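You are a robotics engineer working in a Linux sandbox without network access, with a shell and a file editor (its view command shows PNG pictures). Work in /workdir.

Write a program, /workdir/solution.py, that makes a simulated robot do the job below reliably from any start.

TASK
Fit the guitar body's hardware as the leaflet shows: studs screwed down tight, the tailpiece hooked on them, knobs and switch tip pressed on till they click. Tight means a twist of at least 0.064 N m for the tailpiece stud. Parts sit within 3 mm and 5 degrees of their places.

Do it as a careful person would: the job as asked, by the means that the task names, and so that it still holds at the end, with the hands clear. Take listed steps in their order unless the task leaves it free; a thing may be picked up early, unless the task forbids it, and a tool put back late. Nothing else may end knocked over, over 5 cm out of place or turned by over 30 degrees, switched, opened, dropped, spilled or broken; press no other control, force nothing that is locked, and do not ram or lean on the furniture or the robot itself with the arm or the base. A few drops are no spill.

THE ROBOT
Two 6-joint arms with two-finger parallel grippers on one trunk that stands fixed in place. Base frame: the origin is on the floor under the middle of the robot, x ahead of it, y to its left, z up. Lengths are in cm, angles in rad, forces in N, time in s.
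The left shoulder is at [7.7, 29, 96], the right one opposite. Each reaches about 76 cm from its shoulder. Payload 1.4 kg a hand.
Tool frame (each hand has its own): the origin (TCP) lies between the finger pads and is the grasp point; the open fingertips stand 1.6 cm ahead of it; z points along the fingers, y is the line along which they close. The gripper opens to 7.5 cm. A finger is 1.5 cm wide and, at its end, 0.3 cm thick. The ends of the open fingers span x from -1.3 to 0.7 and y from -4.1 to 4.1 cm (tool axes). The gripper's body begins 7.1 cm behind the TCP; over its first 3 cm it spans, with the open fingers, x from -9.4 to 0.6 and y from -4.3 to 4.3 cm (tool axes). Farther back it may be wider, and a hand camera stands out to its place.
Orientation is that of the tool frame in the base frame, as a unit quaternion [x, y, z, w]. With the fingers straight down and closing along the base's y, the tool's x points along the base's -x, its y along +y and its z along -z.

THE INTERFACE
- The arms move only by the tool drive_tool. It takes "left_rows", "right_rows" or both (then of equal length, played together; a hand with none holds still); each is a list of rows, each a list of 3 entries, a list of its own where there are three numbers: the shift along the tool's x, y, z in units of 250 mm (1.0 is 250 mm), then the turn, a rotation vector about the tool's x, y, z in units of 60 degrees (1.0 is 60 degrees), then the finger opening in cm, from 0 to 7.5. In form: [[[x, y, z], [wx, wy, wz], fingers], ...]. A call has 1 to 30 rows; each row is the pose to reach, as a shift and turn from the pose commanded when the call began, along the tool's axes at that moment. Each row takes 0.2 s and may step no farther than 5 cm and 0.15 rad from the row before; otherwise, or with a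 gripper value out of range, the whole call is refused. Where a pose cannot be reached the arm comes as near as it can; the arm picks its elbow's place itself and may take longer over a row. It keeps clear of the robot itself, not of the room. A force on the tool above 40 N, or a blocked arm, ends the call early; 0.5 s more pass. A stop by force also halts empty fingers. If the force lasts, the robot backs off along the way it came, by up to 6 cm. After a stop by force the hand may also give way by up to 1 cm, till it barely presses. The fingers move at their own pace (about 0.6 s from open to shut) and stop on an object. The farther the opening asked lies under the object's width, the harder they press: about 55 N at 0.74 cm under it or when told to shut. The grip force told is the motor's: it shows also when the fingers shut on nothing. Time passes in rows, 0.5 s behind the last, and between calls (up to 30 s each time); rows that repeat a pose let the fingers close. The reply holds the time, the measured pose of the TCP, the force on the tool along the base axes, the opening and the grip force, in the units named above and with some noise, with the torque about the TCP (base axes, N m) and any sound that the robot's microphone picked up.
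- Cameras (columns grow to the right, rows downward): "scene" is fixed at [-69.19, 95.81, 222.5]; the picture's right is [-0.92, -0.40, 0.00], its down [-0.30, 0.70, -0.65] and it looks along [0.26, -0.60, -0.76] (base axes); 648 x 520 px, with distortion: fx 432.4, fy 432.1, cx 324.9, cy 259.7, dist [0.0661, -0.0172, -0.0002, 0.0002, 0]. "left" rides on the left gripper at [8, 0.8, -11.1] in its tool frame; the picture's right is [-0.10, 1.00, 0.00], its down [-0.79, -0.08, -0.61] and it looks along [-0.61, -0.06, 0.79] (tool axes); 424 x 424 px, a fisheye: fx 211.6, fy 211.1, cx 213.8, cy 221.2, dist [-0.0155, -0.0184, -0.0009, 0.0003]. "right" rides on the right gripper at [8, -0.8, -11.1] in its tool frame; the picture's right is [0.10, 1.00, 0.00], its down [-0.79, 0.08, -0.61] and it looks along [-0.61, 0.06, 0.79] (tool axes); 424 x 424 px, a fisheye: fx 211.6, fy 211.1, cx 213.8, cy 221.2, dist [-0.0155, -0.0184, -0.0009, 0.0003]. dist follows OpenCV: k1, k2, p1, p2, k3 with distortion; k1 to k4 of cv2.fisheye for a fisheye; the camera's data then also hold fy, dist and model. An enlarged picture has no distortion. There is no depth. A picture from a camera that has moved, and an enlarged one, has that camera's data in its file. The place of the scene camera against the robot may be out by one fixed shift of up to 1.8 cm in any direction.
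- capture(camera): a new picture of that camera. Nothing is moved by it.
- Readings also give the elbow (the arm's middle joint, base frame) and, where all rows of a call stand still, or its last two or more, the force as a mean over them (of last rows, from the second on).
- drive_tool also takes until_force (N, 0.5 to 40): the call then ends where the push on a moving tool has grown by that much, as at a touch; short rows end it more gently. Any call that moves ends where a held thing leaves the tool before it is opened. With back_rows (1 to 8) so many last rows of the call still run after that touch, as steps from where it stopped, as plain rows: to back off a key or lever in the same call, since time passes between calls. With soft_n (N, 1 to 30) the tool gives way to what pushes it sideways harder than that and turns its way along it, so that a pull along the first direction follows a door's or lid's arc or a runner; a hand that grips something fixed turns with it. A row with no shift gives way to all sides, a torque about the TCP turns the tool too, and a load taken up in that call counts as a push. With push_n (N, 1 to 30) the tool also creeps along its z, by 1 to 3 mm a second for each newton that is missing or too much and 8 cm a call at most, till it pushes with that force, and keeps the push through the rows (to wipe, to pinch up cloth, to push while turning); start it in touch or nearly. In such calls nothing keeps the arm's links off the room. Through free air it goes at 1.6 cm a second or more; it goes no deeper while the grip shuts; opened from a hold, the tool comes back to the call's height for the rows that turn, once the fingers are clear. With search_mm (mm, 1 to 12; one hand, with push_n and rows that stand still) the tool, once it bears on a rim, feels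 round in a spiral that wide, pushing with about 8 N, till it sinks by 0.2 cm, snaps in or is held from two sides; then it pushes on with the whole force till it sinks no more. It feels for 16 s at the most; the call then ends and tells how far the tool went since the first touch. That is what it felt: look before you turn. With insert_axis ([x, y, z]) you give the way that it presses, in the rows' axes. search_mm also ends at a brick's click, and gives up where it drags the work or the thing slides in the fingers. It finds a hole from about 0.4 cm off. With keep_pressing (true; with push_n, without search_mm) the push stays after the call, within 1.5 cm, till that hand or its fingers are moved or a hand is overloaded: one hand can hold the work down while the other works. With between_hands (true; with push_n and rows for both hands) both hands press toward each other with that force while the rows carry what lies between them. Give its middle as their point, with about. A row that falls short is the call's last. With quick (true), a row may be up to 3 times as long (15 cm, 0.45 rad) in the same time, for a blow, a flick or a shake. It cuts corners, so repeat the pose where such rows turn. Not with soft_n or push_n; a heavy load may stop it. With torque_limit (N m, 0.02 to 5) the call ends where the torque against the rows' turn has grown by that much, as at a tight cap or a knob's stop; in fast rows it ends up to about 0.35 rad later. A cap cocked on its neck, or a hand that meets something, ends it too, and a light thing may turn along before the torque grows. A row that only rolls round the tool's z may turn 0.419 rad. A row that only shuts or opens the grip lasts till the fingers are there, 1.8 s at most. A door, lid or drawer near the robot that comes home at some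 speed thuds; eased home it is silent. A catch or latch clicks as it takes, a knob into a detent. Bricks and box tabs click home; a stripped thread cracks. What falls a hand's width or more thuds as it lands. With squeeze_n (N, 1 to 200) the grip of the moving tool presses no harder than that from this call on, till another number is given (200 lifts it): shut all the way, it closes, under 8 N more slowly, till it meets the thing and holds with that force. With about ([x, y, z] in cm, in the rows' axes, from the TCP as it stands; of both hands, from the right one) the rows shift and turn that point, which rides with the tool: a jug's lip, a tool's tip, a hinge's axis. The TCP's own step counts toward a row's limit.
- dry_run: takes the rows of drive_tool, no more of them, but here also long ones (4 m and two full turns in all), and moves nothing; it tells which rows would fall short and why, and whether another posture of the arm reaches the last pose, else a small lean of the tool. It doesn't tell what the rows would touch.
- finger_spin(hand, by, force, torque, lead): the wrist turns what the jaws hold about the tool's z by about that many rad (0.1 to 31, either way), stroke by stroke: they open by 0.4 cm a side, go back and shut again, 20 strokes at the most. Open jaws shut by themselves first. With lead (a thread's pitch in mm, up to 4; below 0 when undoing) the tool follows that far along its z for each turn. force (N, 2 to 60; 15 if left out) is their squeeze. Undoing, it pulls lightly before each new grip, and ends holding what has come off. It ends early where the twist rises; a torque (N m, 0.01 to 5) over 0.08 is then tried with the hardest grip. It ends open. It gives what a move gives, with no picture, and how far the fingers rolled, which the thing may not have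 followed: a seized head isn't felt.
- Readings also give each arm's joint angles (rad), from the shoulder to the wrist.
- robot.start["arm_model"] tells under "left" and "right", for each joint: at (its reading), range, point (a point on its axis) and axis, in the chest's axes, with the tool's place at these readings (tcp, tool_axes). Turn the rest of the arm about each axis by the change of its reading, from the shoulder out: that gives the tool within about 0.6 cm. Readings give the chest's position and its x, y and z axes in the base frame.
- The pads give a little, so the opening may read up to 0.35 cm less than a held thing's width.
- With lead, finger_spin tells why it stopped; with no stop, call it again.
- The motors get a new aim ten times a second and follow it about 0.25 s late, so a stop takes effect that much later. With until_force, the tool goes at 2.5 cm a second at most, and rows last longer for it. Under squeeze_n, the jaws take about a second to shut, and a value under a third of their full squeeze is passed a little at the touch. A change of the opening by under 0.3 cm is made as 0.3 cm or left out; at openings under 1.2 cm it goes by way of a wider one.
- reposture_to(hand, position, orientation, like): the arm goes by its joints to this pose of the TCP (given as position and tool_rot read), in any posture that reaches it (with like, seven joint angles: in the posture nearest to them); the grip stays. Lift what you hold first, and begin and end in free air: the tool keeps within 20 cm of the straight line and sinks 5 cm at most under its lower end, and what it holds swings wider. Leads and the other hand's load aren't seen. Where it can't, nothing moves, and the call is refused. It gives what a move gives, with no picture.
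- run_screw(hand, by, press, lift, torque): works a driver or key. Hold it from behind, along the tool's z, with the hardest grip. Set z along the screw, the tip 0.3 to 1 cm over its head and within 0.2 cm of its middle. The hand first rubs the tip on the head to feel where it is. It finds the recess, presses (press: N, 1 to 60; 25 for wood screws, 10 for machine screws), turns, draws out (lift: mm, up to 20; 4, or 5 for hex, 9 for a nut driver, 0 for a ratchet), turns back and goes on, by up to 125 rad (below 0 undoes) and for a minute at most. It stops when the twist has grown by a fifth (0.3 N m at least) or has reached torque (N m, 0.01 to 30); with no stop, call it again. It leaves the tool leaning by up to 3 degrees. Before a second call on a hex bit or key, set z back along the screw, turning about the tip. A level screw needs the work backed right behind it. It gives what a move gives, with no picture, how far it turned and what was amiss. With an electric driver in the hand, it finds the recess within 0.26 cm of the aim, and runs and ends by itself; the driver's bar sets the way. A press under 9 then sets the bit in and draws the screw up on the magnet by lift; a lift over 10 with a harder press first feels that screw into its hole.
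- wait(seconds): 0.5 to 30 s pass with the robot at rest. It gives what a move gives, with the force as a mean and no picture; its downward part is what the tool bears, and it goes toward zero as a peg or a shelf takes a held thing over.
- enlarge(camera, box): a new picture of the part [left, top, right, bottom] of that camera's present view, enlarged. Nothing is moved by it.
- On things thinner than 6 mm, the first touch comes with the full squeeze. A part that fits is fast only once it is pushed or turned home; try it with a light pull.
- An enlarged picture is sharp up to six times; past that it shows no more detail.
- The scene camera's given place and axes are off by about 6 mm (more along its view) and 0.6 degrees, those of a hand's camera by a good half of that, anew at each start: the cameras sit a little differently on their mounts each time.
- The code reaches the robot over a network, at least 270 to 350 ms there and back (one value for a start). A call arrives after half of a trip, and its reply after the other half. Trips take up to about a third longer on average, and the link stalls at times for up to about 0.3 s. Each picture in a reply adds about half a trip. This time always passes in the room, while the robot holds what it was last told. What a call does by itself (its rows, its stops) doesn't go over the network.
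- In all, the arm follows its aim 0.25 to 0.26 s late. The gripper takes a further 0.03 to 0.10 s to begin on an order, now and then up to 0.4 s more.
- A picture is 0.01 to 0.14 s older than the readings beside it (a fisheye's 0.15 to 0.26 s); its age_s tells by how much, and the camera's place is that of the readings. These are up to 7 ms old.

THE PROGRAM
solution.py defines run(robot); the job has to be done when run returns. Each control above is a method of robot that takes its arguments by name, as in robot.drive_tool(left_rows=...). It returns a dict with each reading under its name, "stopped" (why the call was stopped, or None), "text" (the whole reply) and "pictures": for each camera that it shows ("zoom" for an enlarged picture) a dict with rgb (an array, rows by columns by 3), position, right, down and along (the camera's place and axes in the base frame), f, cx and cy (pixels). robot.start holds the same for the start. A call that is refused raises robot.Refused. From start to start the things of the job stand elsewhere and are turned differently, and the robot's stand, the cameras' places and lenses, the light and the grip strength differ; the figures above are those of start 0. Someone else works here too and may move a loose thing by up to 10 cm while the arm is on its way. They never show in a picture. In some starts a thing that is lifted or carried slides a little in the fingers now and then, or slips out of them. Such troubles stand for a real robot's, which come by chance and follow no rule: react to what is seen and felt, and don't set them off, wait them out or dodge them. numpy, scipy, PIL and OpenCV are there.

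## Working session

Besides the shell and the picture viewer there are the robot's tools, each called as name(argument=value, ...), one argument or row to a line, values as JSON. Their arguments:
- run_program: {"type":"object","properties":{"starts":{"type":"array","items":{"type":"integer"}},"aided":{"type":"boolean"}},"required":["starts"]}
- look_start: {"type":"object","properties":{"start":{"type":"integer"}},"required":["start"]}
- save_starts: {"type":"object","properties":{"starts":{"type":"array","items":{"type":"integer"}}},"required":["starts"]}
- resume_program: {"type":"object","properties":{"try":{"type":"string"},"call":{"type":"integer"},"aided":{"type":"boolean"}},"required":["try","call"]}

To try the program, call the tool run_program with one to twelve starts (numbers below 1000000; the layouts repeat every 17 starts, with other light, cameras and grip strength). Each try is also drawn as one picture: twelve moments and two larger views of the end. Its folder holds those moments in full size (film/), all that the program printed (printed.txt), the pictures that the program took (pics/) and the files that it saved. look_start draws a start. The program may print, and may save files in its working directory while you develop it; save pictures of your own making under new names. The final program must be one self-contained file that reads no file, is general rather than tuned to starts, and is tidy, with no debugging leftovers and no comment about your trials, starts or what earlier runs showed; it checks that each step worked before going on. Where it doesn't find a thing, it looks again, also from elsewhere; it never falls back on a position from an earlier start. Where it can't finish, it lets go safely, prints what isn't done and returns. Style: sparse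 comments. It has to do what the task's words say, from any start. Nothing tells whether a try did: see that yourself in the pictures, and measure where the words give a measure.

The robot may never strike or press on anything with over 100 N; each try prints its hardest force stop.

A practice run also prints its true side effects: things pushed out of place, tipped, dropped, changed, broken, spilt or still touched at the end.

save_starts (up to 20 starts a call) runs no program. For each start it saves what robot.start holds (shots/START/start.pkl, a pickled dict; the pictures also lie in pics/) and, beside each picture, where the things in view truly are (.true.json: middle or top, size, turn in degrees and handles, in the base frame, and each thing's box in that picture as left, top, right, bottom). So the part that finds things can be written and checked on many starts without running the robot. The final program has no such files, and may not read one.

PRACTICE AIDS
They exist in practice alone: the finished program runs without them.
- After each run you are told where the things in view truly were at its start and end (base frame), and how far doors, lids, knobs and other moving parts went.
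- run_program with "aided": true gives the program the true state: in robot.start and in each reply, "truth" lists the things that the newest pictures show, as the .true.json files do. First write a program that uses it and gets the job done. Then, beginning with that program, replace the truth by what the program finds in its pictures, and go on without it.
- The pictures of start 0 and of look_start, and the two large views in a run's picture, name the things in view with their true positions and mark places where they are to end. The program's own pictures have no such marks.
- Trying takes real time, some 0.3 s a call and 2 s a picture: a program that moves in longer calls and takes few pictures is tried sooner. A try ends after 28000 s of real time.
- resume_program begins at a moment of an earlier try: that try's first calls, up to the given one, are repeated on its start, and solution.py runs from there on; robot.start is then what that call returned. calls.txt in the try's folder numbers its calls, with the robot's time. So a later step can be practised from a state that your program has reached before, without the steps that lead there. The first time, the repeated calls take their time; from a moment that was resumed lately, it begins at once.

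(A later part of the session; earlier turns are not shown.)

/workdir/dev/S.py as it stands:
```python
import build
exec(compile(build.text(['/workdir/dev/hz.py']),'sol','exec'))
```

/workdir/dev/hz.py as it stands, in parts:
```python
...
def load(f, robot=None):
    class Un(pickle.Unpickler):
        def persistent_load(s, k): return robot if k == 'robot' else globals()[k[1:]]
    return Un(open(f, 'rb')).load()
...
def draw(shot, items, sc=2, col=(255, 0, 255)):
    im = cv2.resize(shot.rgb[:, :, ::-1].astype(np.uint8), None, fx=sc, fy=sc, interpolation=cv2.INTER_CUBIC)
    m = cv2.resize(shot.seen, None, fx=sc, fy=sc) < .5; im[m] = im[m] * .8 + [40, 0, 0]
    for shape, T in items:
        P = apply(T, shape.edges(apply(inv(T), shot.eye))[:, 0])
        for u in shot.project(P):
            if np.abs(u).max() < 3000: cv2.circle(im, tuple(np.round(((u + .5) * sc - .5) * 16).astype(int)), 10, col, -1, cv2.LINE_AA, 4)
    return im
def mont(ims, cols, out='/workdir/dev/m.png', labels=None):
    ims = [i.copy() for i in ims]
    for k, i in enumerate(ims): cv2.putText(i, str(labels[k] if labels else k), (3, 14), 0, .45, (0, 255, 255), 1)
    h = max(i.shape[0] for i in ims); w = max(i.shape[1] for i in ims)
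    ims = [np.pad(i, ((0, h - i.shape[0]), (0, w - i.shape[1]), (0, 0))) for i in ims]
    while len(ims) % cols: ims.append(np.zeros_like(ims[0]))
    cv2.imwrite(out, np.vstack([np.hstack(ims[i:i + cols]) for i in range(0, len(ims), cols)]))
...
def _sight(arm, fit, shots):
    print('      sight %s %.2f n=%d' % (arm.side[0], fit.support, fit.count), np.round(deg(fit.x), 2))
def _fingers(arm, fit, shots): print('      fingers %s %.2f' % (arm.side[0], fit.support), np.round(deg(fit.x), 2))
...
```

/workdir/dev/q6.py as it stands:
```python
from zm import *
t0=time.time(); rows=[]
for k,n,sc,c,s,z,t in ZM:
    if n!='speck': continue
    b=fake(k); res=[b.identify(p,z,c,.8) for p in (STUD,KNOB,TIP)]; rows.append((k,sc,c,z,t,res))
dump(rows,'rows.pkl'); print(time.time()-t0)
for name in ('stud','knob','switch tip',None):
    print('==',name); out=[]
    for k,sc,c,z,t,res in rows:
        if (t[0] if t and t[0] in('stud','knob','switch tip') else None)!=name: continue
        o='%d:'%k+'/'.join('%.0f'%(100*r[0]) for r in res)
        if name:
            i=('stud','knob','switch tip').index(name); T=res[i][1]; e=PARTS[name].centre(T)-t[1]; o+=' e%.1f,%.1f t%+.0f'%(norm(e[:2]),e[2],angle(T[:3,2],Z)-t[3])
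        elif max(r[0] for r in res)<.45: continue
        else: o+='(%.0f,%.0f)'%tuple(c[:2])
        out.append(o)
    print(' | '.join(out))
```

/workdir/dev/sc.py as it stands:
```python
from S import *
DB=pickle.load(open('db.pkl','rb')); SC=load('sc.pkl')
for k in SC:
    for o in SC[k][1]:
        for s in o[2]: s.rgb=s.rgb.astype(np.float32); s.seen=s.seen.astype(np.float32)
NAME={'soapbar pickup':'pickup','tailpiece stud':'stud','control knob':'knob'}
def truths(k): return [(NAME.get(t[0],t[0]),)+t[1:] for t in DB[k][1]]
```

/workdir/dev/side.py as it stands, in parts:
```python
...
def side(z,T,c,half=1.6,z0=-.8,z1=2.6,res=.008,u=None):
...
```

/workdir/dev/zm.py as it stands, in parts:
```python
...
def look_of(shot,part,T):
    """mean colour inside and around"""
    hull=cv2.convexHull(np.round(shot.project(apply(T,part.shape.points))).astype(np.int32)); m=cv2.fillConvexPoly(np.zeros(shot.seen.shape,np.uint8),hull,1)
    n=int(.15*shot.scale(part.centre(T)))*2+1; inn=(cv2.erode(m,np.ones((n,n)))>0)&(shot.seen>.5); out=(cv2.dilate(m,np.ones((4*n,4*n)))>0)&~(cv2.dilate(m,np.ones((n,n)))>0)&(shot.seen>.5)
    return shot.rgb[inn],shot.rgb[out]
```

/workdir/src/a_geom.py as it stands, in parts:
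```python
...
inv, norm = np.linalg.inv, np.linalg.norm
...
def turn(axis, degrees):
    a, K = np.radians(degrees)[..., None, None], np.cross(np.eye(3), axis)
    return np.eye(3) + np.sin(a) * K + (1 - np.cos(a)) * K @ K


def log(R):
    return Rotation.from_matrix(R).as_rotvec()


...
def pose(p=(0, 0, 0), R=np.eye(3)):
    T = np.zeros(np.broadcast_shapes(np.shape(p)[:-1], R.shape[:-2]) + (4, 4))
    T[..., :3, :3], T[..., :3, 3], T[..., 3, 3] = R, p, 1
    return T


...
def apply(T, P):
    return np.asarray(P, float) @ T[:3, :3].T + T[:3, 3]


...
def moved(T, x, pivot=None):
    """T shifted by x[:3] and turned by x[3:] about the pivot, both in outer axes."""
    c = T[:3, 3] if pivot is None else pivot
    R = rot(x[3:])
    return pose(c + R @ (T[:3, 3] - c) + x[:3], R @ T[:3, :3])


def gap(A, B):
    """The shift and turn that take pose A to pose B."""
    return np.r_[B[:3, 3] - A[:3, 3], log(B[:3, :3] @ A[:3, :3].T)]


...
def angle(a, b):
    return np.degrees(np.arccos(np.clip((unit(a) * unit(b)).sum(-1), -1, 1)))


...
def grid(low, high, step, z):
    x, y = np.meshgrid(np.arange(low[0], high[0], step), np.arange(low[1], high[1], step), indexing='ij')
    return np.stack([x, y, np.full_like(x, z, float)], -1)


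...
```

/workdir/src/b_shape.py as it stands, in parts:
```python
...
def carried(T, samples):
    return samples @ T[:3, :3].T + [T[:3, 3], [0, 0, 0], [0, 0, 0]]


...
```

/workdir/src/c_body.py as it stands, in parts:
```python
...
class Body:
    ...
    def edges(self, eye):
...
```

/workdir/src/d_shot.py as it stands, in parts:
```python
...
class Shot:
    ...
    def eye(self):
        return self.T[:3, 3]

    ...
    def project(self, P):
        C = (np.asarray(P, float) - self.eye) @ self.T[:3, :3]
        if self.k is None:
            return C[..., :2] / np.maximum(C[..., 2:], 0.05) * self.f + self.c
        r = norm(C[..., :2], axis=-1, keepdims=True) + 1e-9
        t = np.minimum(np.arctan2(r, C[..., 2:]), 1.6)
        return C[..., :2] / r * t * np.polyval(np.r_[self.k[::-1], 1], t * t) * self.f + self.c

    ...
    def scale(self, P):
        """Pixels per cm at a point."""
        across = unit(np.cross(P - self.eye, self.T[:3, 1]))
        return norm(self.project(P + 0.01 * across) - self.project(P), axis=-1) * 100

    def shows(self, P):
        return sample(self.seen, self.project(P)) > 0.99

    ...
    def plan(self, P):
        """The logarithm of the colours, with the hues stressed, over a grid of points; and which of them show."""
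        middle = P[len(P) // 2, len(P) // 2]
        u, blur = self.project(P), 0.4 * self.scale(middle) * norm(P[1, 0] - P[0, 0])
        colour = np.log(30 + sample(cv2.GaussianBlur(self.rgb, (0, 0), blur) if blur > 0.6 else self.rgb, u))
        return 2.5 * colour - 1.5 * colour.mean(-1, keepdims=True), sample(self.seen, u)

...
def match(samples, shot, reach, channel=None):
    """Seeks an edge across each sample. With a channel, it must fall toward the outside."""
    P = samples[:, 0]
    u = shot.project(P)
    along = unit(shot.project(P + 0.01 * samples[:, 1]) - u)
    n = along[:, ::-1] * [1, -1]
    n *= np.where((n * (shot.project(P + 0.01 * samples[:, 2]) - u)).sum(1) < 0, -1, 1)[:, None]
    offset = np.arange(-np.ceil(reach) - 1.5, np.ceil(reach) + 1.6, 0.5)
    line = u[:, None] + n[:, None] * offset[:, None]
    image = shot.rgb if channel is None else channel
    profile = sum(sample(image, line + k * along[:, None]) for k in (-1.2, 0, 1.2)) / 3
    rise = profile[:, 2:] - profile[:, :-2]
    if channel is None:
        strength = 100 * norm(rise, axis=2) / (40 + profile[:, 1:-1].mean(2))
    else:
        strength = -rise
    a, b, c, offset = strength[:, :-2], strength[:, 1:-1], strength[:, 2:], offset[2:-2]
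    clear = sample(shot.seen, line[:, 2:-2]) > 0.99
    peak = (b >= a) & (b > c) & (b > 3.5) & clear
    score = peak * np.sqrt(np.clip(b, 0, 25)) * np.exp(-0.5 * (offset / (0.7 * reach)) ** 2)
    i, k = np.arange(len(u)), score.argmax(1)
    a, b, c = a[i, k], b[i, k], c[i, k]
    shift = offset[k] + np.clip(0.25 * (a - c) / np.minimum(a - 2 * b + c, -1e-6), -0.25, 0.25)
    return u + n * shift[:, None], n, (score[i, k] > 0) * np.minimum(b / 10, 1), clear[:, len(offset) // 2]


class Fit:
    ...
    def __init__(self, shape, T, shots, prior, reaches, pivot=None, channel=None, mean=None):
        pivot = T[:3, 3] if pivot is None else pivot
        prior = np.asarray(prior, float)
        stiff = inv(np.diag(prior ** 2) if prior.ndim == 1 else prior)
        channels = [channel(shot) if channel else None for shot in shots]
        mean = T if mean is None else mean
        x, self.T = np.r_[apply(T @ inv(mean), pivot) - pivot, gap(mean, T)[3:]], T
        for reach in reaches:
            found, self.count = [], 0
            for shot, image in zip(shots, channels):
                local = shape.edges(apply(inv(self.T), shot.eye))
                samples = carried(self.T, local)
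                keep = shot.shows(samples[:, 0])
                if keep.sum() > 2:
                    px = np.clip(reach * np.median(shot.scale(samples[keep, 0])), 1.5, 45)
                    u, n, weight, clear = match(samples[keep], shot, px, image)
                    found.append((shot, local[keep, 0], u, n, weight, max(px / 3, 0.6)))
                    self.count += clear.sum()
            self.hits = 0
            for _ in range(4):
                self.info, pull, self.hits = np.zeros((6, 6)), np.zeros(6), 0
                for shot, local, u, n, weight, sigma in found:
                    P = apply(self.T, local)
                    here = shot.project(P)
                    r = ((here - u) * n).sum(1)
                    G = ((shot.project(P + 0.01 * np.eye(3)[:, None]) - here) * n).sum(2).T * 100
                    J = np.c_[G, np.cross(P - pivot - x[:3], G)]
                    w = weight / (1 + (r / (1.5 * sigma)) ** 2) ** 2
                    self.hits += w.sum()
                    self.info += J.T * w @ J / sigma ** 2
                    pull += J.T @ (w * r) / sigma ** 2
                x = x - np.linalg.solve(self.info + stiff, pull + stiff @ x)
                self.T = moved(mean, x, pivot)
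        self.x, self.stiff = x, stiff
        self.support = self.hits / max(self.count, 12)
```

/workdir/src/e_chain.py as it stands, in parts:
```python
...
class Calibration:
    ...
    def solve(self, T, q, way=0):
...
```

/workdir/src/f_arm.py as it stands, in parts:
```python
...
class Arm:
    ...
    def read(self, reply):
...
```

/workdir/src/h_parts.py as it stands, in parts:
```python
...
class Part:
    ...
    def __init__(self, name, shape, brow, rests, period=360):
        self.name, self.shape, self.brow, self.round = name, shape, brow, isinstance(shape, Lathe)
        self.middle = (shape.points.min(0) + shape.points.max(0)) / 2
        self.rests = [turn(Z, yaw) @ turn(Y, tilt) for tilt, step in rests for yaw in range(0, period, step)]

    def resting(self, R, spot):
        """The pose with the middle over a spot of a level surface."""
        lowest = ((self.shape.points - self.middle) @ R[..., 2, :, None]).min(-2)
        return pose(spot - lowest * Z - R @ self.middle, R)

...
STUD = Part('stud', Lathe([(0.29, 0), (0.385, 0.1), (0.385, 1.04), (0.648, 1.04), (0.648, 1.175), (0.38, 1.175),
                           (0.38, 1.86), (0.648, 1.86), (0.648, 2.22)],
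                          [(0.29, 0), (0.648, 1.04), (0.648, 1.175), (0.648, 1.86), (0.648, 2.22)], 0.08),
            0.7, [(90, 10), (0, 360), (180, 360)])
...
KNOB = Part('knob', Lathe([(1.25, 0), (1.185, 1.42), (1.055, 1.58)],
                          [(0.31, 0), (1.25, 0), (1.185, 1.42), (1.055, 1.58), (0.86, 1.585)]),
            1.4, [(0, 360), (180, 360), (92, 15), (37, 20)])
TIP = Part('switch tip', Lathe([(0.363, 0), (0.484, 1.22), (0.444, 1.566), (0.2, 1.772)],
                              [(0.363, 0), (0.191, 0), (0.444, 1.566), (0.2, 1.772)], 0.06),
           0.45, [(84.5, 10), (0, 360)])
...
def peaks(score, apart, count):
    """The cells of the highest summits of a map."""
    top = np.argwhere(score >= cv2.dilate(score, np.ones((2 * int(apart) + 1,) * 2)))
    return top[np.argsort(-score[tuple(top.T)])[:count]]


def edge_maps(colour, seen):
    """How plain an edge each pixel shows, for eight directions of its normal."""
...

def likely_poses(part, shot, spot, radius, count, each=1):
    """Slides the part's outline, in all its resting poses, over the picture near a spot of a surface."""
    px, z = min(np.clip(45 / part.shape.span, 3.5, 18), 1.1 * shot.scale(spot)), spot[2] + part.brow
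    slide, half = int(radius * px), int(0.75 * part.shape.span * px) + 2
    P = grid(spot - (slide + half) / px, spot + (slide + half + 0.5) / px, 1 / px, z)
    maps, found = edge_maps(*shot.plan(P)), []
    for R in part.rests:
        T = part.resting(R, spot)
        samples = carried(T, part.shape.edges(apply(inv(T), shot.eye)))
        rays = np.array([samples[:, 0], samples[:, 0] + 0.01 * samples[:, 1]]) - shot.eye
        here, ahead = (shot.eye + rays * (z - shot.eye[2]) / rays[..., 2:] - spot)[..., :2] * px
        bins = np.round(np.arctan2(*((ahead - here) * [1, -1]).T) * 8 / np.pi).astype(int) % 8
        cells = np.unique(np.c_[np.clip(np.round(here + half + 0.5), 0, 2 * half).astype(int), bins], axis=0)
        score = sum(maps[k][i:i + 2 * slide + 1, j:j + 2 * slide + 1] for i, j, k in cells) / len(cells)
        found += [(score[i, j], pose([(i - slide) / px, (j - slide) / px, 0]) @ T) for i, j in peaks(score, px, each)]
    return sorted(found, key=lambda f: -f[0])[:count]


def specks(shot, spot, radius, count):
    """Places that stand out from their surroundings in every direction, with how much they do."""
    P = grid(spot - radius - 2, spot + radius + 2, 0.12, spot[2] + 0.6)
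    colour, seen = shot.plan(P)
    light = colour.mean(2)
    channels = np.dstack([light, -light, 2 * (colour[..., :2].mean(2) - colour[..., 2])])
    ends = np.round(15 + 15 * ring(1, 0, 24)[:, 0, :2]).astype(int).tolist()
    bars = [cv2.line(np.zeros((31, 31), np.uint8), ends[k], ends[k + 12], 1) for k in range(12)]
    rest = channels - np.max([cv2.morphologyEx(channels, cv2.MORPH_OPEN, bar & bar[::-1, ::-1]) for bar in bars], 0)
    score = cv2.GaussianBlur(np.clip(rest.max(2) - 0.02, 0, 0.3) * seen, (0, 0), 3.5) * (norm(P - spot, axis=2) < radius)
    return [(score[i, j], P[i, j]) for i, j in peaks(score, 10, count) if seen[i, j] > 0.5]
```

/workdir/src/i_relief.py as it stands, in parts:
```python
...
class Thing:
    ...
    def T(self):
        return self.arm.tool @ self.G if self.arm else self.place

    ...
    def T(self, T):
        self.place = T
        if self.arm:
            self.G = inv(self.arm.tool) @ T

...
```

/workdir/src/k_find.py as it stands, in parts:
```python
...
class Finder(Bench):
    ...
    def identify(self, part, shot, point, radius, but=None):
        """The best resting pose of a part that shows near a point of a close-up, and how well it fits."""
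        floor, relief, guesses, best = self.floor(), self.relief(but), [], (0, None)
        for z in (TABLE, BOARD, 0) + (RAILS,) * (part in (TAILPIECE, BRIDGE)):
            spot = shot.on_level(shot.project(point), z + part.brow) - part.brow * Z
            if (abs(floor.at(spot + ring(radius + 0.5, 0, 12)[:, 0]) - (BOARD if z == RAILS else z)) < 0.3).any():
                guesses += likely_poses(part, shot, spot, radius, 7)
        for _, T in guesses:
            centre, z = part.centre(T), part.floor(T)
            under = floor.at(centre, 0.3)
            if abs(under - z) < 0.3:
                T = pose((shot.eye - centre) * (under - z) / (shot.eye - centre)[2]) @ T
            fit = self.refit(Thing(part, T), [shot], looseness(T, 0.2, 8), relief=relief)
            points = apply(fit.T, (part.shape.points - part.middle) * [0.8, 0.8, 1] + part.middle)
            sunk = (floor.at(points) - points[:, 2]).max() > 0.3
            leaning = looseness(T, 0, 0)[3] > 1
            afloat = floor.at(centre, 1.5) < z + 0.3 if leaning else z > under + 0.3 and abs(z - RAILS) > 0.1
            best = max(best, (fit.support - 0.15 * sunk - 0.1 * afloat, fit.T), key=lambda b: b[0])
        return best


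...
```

```bash
cd /workdir/dev; cat > q7.py <<'EOF'
from zm import *
rows=load('rows.pkl'); ims=[];lab=[]
for k,sc,c,z,t,res in rows:
    n=t[0] if t and t[0] in('stud','knob','switch tip') else None; i=int(np.argmax([r[0] for r in res]))
    if n: i=('stud','knob','switch tip').index(n); T=res[i][1]; bad=abs(angle(T[:3,2],Z)-t[3])>10 or res[i][0]<(.45,.5,.55)[i]
    else: bad=res[i][0]>.45
    if bad: ims.append(cv2.resize(draw(z,[((STUD,KNOB,TIP)[i].shape,res[i][1])],2),None,fx=.28,fy=.28,interpolation=cv2.INTER_AREA)); lab.append('%d %s %d %.2f'%(k,n,i,res[i][0]))
mont(ims,8,labels=lab)
EOF
python3 q7.py
```

```text
(no output)
```

View /workdir/dev/m.png

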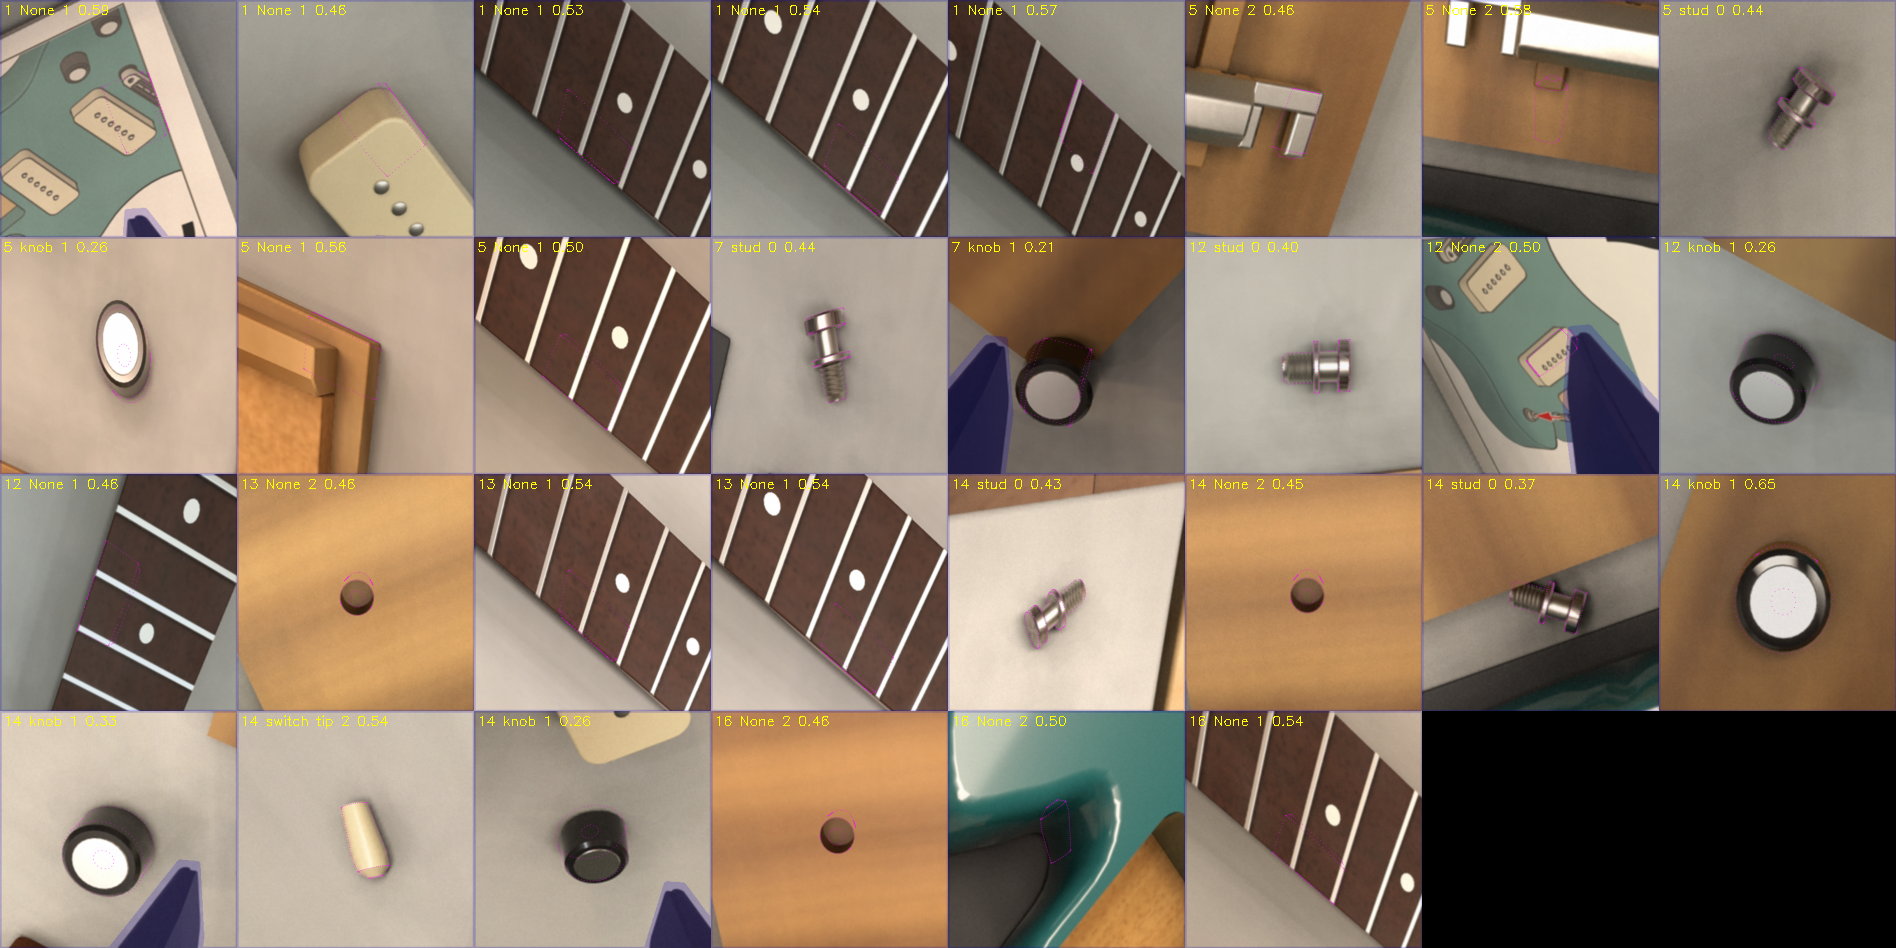

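```bash
cd /workdir; python3 - <<'EOF'
def sub(f,a,b):
    s=open(f).read(); assert a in s,(f,a); open(f,'w').write(s.replace(a,b))
def cut(f,a,b,new=''):
    s=open(f).read(); i=s.index(a); j=s.index(b,i) if b else len(s); open(f,'w').write(s[:i]+new+s[j:])
cut('src/d_shot.py','        for reach in reaches:',None,'''        for reach in reaches:
            found = []
            for shot, image in zip(shots, channels):
                local = shape.edges(apply(inv(self.T), shot.eye))
                samples = carried(self.T, local)
                keep = shot.shows(samples[:, 0])
                if keep.sum() > 2:
                    px = np.clip(reach * np.median(shot.scale(samples[keep, 0])), 1.5, 45)
                    found.append((shot, local[keep, 0], max(px / 3, 0.6), *match(samples[keep], shot, px, image)))
            for _ in range(4):
                self.info, pull, self.hits = np.zeros((6, 6)), np.zeros(6), [np.zeros((0, 4))]
                for shot, local, sigma, u, n, weight in found:
                    P = apply(self.T, local)
                    here = shot.project(P)
                    r = ((here - u) * n).sum(1)
                    G = ((shot.project(P + 0.01 * np.eye(3)[:, None]) - here) * n).sum(2).T * 100
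                    J = np.c_[G, np.cross(P - pivot - x[:3], G)]
                    w = weight / (1 + (r / (1.5 * sigma)) ** 2) ** 2
                    self.hits.append(np.c_[w, P])
                    self.info += J.T * w @ J / sigma ** 2
                    pull += J.T @ (w * r) / sigma ** 2
                x = x - np.linalg.solve(self.info + stiff, pull + stiff @ x)
                self.T = moved(mean, x, pivot)
        self.x, self.hits = x, np.vstack(self.hits)
        self.support = self.hits[:, 0].sum() / max(len(self.hits), 12)

    def all_round(self, shot):
        """Like the support, but low unless edges were found on every side."""
        if len(self.hits) < 12:
            return 0
        u = shot.project(self.hits[:, 1:])
        u = np.linalg.svd(u - u.mean(0), full_matrices=False)[0]
        sector = np.round(np.arctan2(*u.T) * 4 / np.pi).astype(int) % 8
        shares = (np.bincount(sector, self.hits[:, 0], 8) + 0.2) / (np.bincount(sector, minlength=8) + 1)
        return np.exp(np.log(shares + 0.02).mean())


''')
sub('src/d_shot.py',"(score[i, k] > 0) * np.minimum(b / 10, 1), clear[:, len(offset) // 2]","(score[i, k] > 0) * np.minimum(b / 10, 1)")
sub('dev/hz.py',"fit.support, fit.count)","fit.support, len(fit.hits))")
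sub('src/h_parts.py','''        self.rests = [turn(Z, yaw) @ turn(Y, tilt) for tilt, step in rests for yaw in range(0, period, step)]
''','''        self.rests = [turn(Z, np.arange(0, period, step)) @ turn(Y, tilt) for tilt, step in rests]
''')
cut('src/h_parts.py','def likely_poses(','def specks(','''def likely_poses(part, shot, spot, radius, count):
    """Slides the part's outline over the picture near a spot of a surface; gives the best poses of each tilt."""
    px, z = min(np.clip(45 / part.shape.span, 3.5, 18), 1.1 * shot.scale(spot)), spot[2] + part.brow
    slide, half = int(radius * px), int(0.75 * part.shape.span * px) + 2
    maps = edge_maps(*shot.plan(grid(spot - (slide + half) / px, spot + (slide + half + 0.5) / px, 1 / px, z)))
    best = []
    for rests in part.rests:
        found, kept = [], []
        for T in part.resting(rests, spot):
            samples = carried(T, part.shape.edges(apply(inv(T), shot.eye)))
            rays = np.array([samples[:, 0], samples[:, 0] + 0.01 * samples[:, 1]]) - shot.eye
            here, ahead = (shot.eye + rays * (z - shot.eye[2]) / rays[..., 2:] - spot)[..., :2] * px
            bins = np.round(np.arctan2(*((ahead - here) * [1, -1]).T) * 8 / np.pi).astype(int) % 8
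            cells = np.unique(np.c_[np.clip(np.round(here + half + 0.5), 0, 2 * half).astype(int), bins], axis=0)
            score = sum(maps[k][i:i + 2 * slide + 1, j:j + 2 * slide + 1] for i, j, k in cells) / len(cells)
            found += [(score[i, j], pose([(i - slide) / px, (j - slide) / px, 0]) @ T)
                      for i, j in peaks(score, px, 1 + int(radius / 4))]
        for _, T in sorted(found, key=lambda f: -f[0]):
            if len(kept) < count and all(norm(gap(T, U) * [1, 1, 1, 4, 4, 4]) > 1 for U in kept):
                kept.append(T)
        best += kept
    return best


''')
sub('src/k_find.py','likely_poses(part, shot, spot, radius, 7)','likely_poses(part, shot, spot, radius, 4)')
sub('src/k_find.py','for _, T in guesses:','for T in guesses:')
sub('src/k_find.py','(fit.support - 0.15 * sunk','(fit.all_round(shot) - 0.15 * sunk')
s=open('dev/q6.py').read()
s=s.replace("b.identify(p,z,c,.8)","b.identify(p,z,c,1.1)").replace("<.45: continue","<.35: continue")
s=s.replace("    print(' | '.join(out))","    print(' | '.join(out))")
open('dev/q6.py','w').write(s)
EOF
cd dev; python3 q6.py; cat > q8.py <<'EOF'
from zm import *
rows=load('rows.pkl')
for i,p in enumerate((STUD,KNOB,TIP)):
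  for good in (1,0):
    out=[]
    for k,sc,c,z,t,res in rows:
        if bool(t and t[0]==p.name)!=good or res[i][0]<.3: continue
        a,o=look_of(z,p,res[i][1]); L=np.log(a.mean(1)+20); M=np.log(o.mean(1)+20); ye=lambda x: np.median(np.log(x[:,0]+20)-np.log(x[:,2]+20))
        out.append('%.0f[%.1f %.1f %.1f y%.1f %.1f]'%(res[i][0]*100,*(np.percentile(L,[12,50,88])-np.median(M)),ye(a),ye(a)-ye(o)))
    print(p.name,good,' '.join(out[:16]))
EOF
python3 q8.py
```

```text
107.55566143989563
== stud
1:62/16/40 e0.3,0.0 t+0 | 1:54/15/32 e0.1,0.0 t+0 | 5:57/21/43 e0.2,0.0 t+0 | 5:43/17/39 e0.2,0.0 t+0 | 7:55/14/31 e0.2,0.0 t+0 | 7:35/14/34 e0.2,0.0 t+1 | 12:40/8/26 e0.2,0.0 t-0 | 12:48/18/30 e0.3,0.0 t+0 | 13:53/23/45 e0.2,0.0 t+1 | 14:43/11/28 e0.3,0.0 t-0 | 14:36/19/33 e0.2,0.0 t-1 | 16:67/19/38 e0.1,0.1 t-1 | 16:53/18/35 e0.3,0.0 t-0
== knob
1:15/61/19 e0.1,-0.0 t+1 | 1:20/66/25 e0.0,-0.1 t-2 | 1:14/70/19 e0.1,-0.0 t+1 | 5:18/74/24 e0.1,0.1 t-1 | 5:15/72/16 e0.1,-0.0 t+0 | 5:14/70/22 e0.0,-0.0 t+0 | 7:15/74/18 e0.2,-0.0 t+0 | 7:14/70/19 e0.1,-0.0 t+0 | 7:14/73/16 e0.1,-0.0 t+0 | 12:13/72/18 e0.1,-0.0 t+0 | 12:15/53/21 e0.2,0.0 t+1 | 12:14/70/21 e0.2,-0.0 t+0 | 13:15/76/17 e0.1,-0.0 t-0 | 13:18/77/20 e0.2,-0.0 t+0 | 14:19/62/22 e0.6,-0.0 t+179 | 14:18/40/23 e0.7,-0.0 t+0 | 14:15/25/22 e0.2,-0.0 t+180 | 14:17/77/21 e0.1,0.0 t+0 | 16:22/73/21 e0.1,-0.0 t+0 | 16:15/55/22 e0.1,-0.0 t+1 | 16:15/66/19 e0.2,-0.0 t+0
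== switch tip
1:17/14/72 e0.1,0.0 t-1 | 5:16/10/67 e0.1,0.0 t-0 | 7:15/13/73 e0.2,0.0 t+1 | 12:12/8/76 e0.1,0.0 t+0 | 14:15/8/51 e0.6,0.1 t-0 | 16:15/9/62 e0.1,0.1 t-1
== None
1:10/5/42(-6,26) | 5:25/23/36(13,25) | 5:35/23/37(26,-19) | 5:15/38/19(-10,-54) | 7:8/5/35(-6,32) | 7:8/5/38(-7,26) | 7:0/44/5(9,15) | 12:8/5/38(-6,32) | 12:8/6/40(-6,26) | 12:26/24/38(21,16) | 12:26/33/39(21,12) | 13:11/5/43(-7,25) | 13:8/5/36(-8,31) | 13:26/17/35(26,23) | 14:10/5/41(-6,32) | 14:10/5/43(-6,26) | 16:10/5/43(-7,25) | 16:9/5/37(-7,31)
stud 1 62[-0.8 -0.3 0.5 y0.2 0.1] 54[-0.5 -0.2 0.1 y0.2 0.1] 57[-0.6 -0.3 0.3 y0.2 0.1] 43[-0.6 -0.3 0.0 y0.2 0.1] 55[-0.7 -0.4 0.1 y0.2 0.1] 35[-0.6 -0.4 0.3 y0.2 0.1] 40[-0.7 -0.4 0.0 y0.2 0.1] 48[-0.7 -0.3 0.4 y0.2 0.1] 53[-0.7 -0.4 0.1 y0.2 0.1] 43[-0.7 -0.5 0.0 y0.2 0.1] 36[-0.7 -0.3 0.4 y0.2 0.1] 67[-0.7 -0.4 0.2 y0.3 0.1] 53[-0.6 -0.3 0.2 y0.3 0.1]
stud 0 30[-0.5 -0.2 0.1 y0.2 0.0] 35[-0.1 0.0 0.8 y-0.0 0.1] 30[-0.2 -0.0 0.4 y-0.1 0.0] 31[-0.2 0.1 0.3 y0.3 0.3] 30[-0.3 -0.2 -0.2 y0.1 -0.1] 30[-0.2 0.1 0.3 y0.4 0.2]
knob 1 61[-0.6 0.9 0.9 y0.0 -0.5] 66[-1.2 -0.8 0.1 y0.1 -0.0] 70[-0.8 0.3 0.5 y0.0 -0.0] 74[-1.3 -1.1 -0.4 y0.3 0.0] 72[-1.2 -0.7 -0.2 y0.2 0.0] 70[-0.5 0.3 0.4 y0.0 -0.2] 74[-0.7 0.6 0.7 y0.1 -0.5] 70[-1.1 -0.5 0.4 y0.2 -0.0] 73[-1.2 -0.5 -0.2 y0.1 -0.0] 72[-1.2 -0.7 -0.4 y0.0 0.0] 53[-1.3 -1.1 -0.7 y0.0 -0.0] 70[-1.1 -0.8 0.2 y0.0 -0.0] 76[-1.0 -0.8 -0.7 y0.1 -0.0] 77[-1.2 -0.6 -0.5 y0.1 0.0] 62[-0.7 0.8 0.8 y0.0 -0.5] 40[-1.0 -0.5 0.3 y0.1 -0.0]
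knob 0 31[-0.3 -0.0 0.3 y0.2 0.0] 33[-0.1 -0.0 -0.0 y0.4 0.0] 38[-0.1 -0.0 0.0 y0.5 0.0] 44[-0.3 -0.1 0.1 y-0.1 -0.1] 33[0.0 0.4 0.4 y0.3 0.3] 31[-0.1 -0.0 0.0 y0.4 0.0] 31[-0.0 0.0 0.0 y0.4 0.0] 30[-0.2 0.1 0.3 y0.3 0.3] 32[-0.2 0.0 0.3 y0.4 0.3]
switch tip 1 72[0.0 0.2 0.3 y0.3 0.2] 67[0.1 0.2 0.3 y0.4 0.2] 73[0.8 0.8 0.9 y0.3 0.2] 76[-0.1 0.2 0.2 y0.2 0.2] 51[0.1 0.2 0.2 y0.3 0.1] 62[0.2 0.2 0.3 y0.4 0.2]
switch tip 0 40[-0.8 -0.4 0.5 y0.2 0.1] 42[-0.5 -0.4 -0.3 y0.4 -0.2] 30[0.3 0.3 0.3 y0.3 0.2] 32[-0.8 -0.2 -0.1 y0.1 0.0] 43[-0.5 -0.3 0.3 y0.2 0.1] 36[-0.2 0.5 0.5 y0.2 -0.5] 39[-0.4 -0.2 0.1 y0.2 0.0] 37[0.3 0.7 0.8 y0.5 0.7] 31[-0.6 -0.4 -0.3 y0.2 0.1] 34[-0.6 -0.2 0.5 y0.2 0.0] 35[-1.2 -0.8 0.1 y0.7 -0.0] 38[-1.3 -0.4 -0.0 y0.5 -0.1] 31[0.3 0.3 0.3 y0.4 0.2] 38[-1.1 -0.4 0.1 y0.5 -0.1] 40[-1.1 -0.4 0.0 y0.5 -0.2] 38[0.3 0.3 0.3 y0.3 0.3]
```

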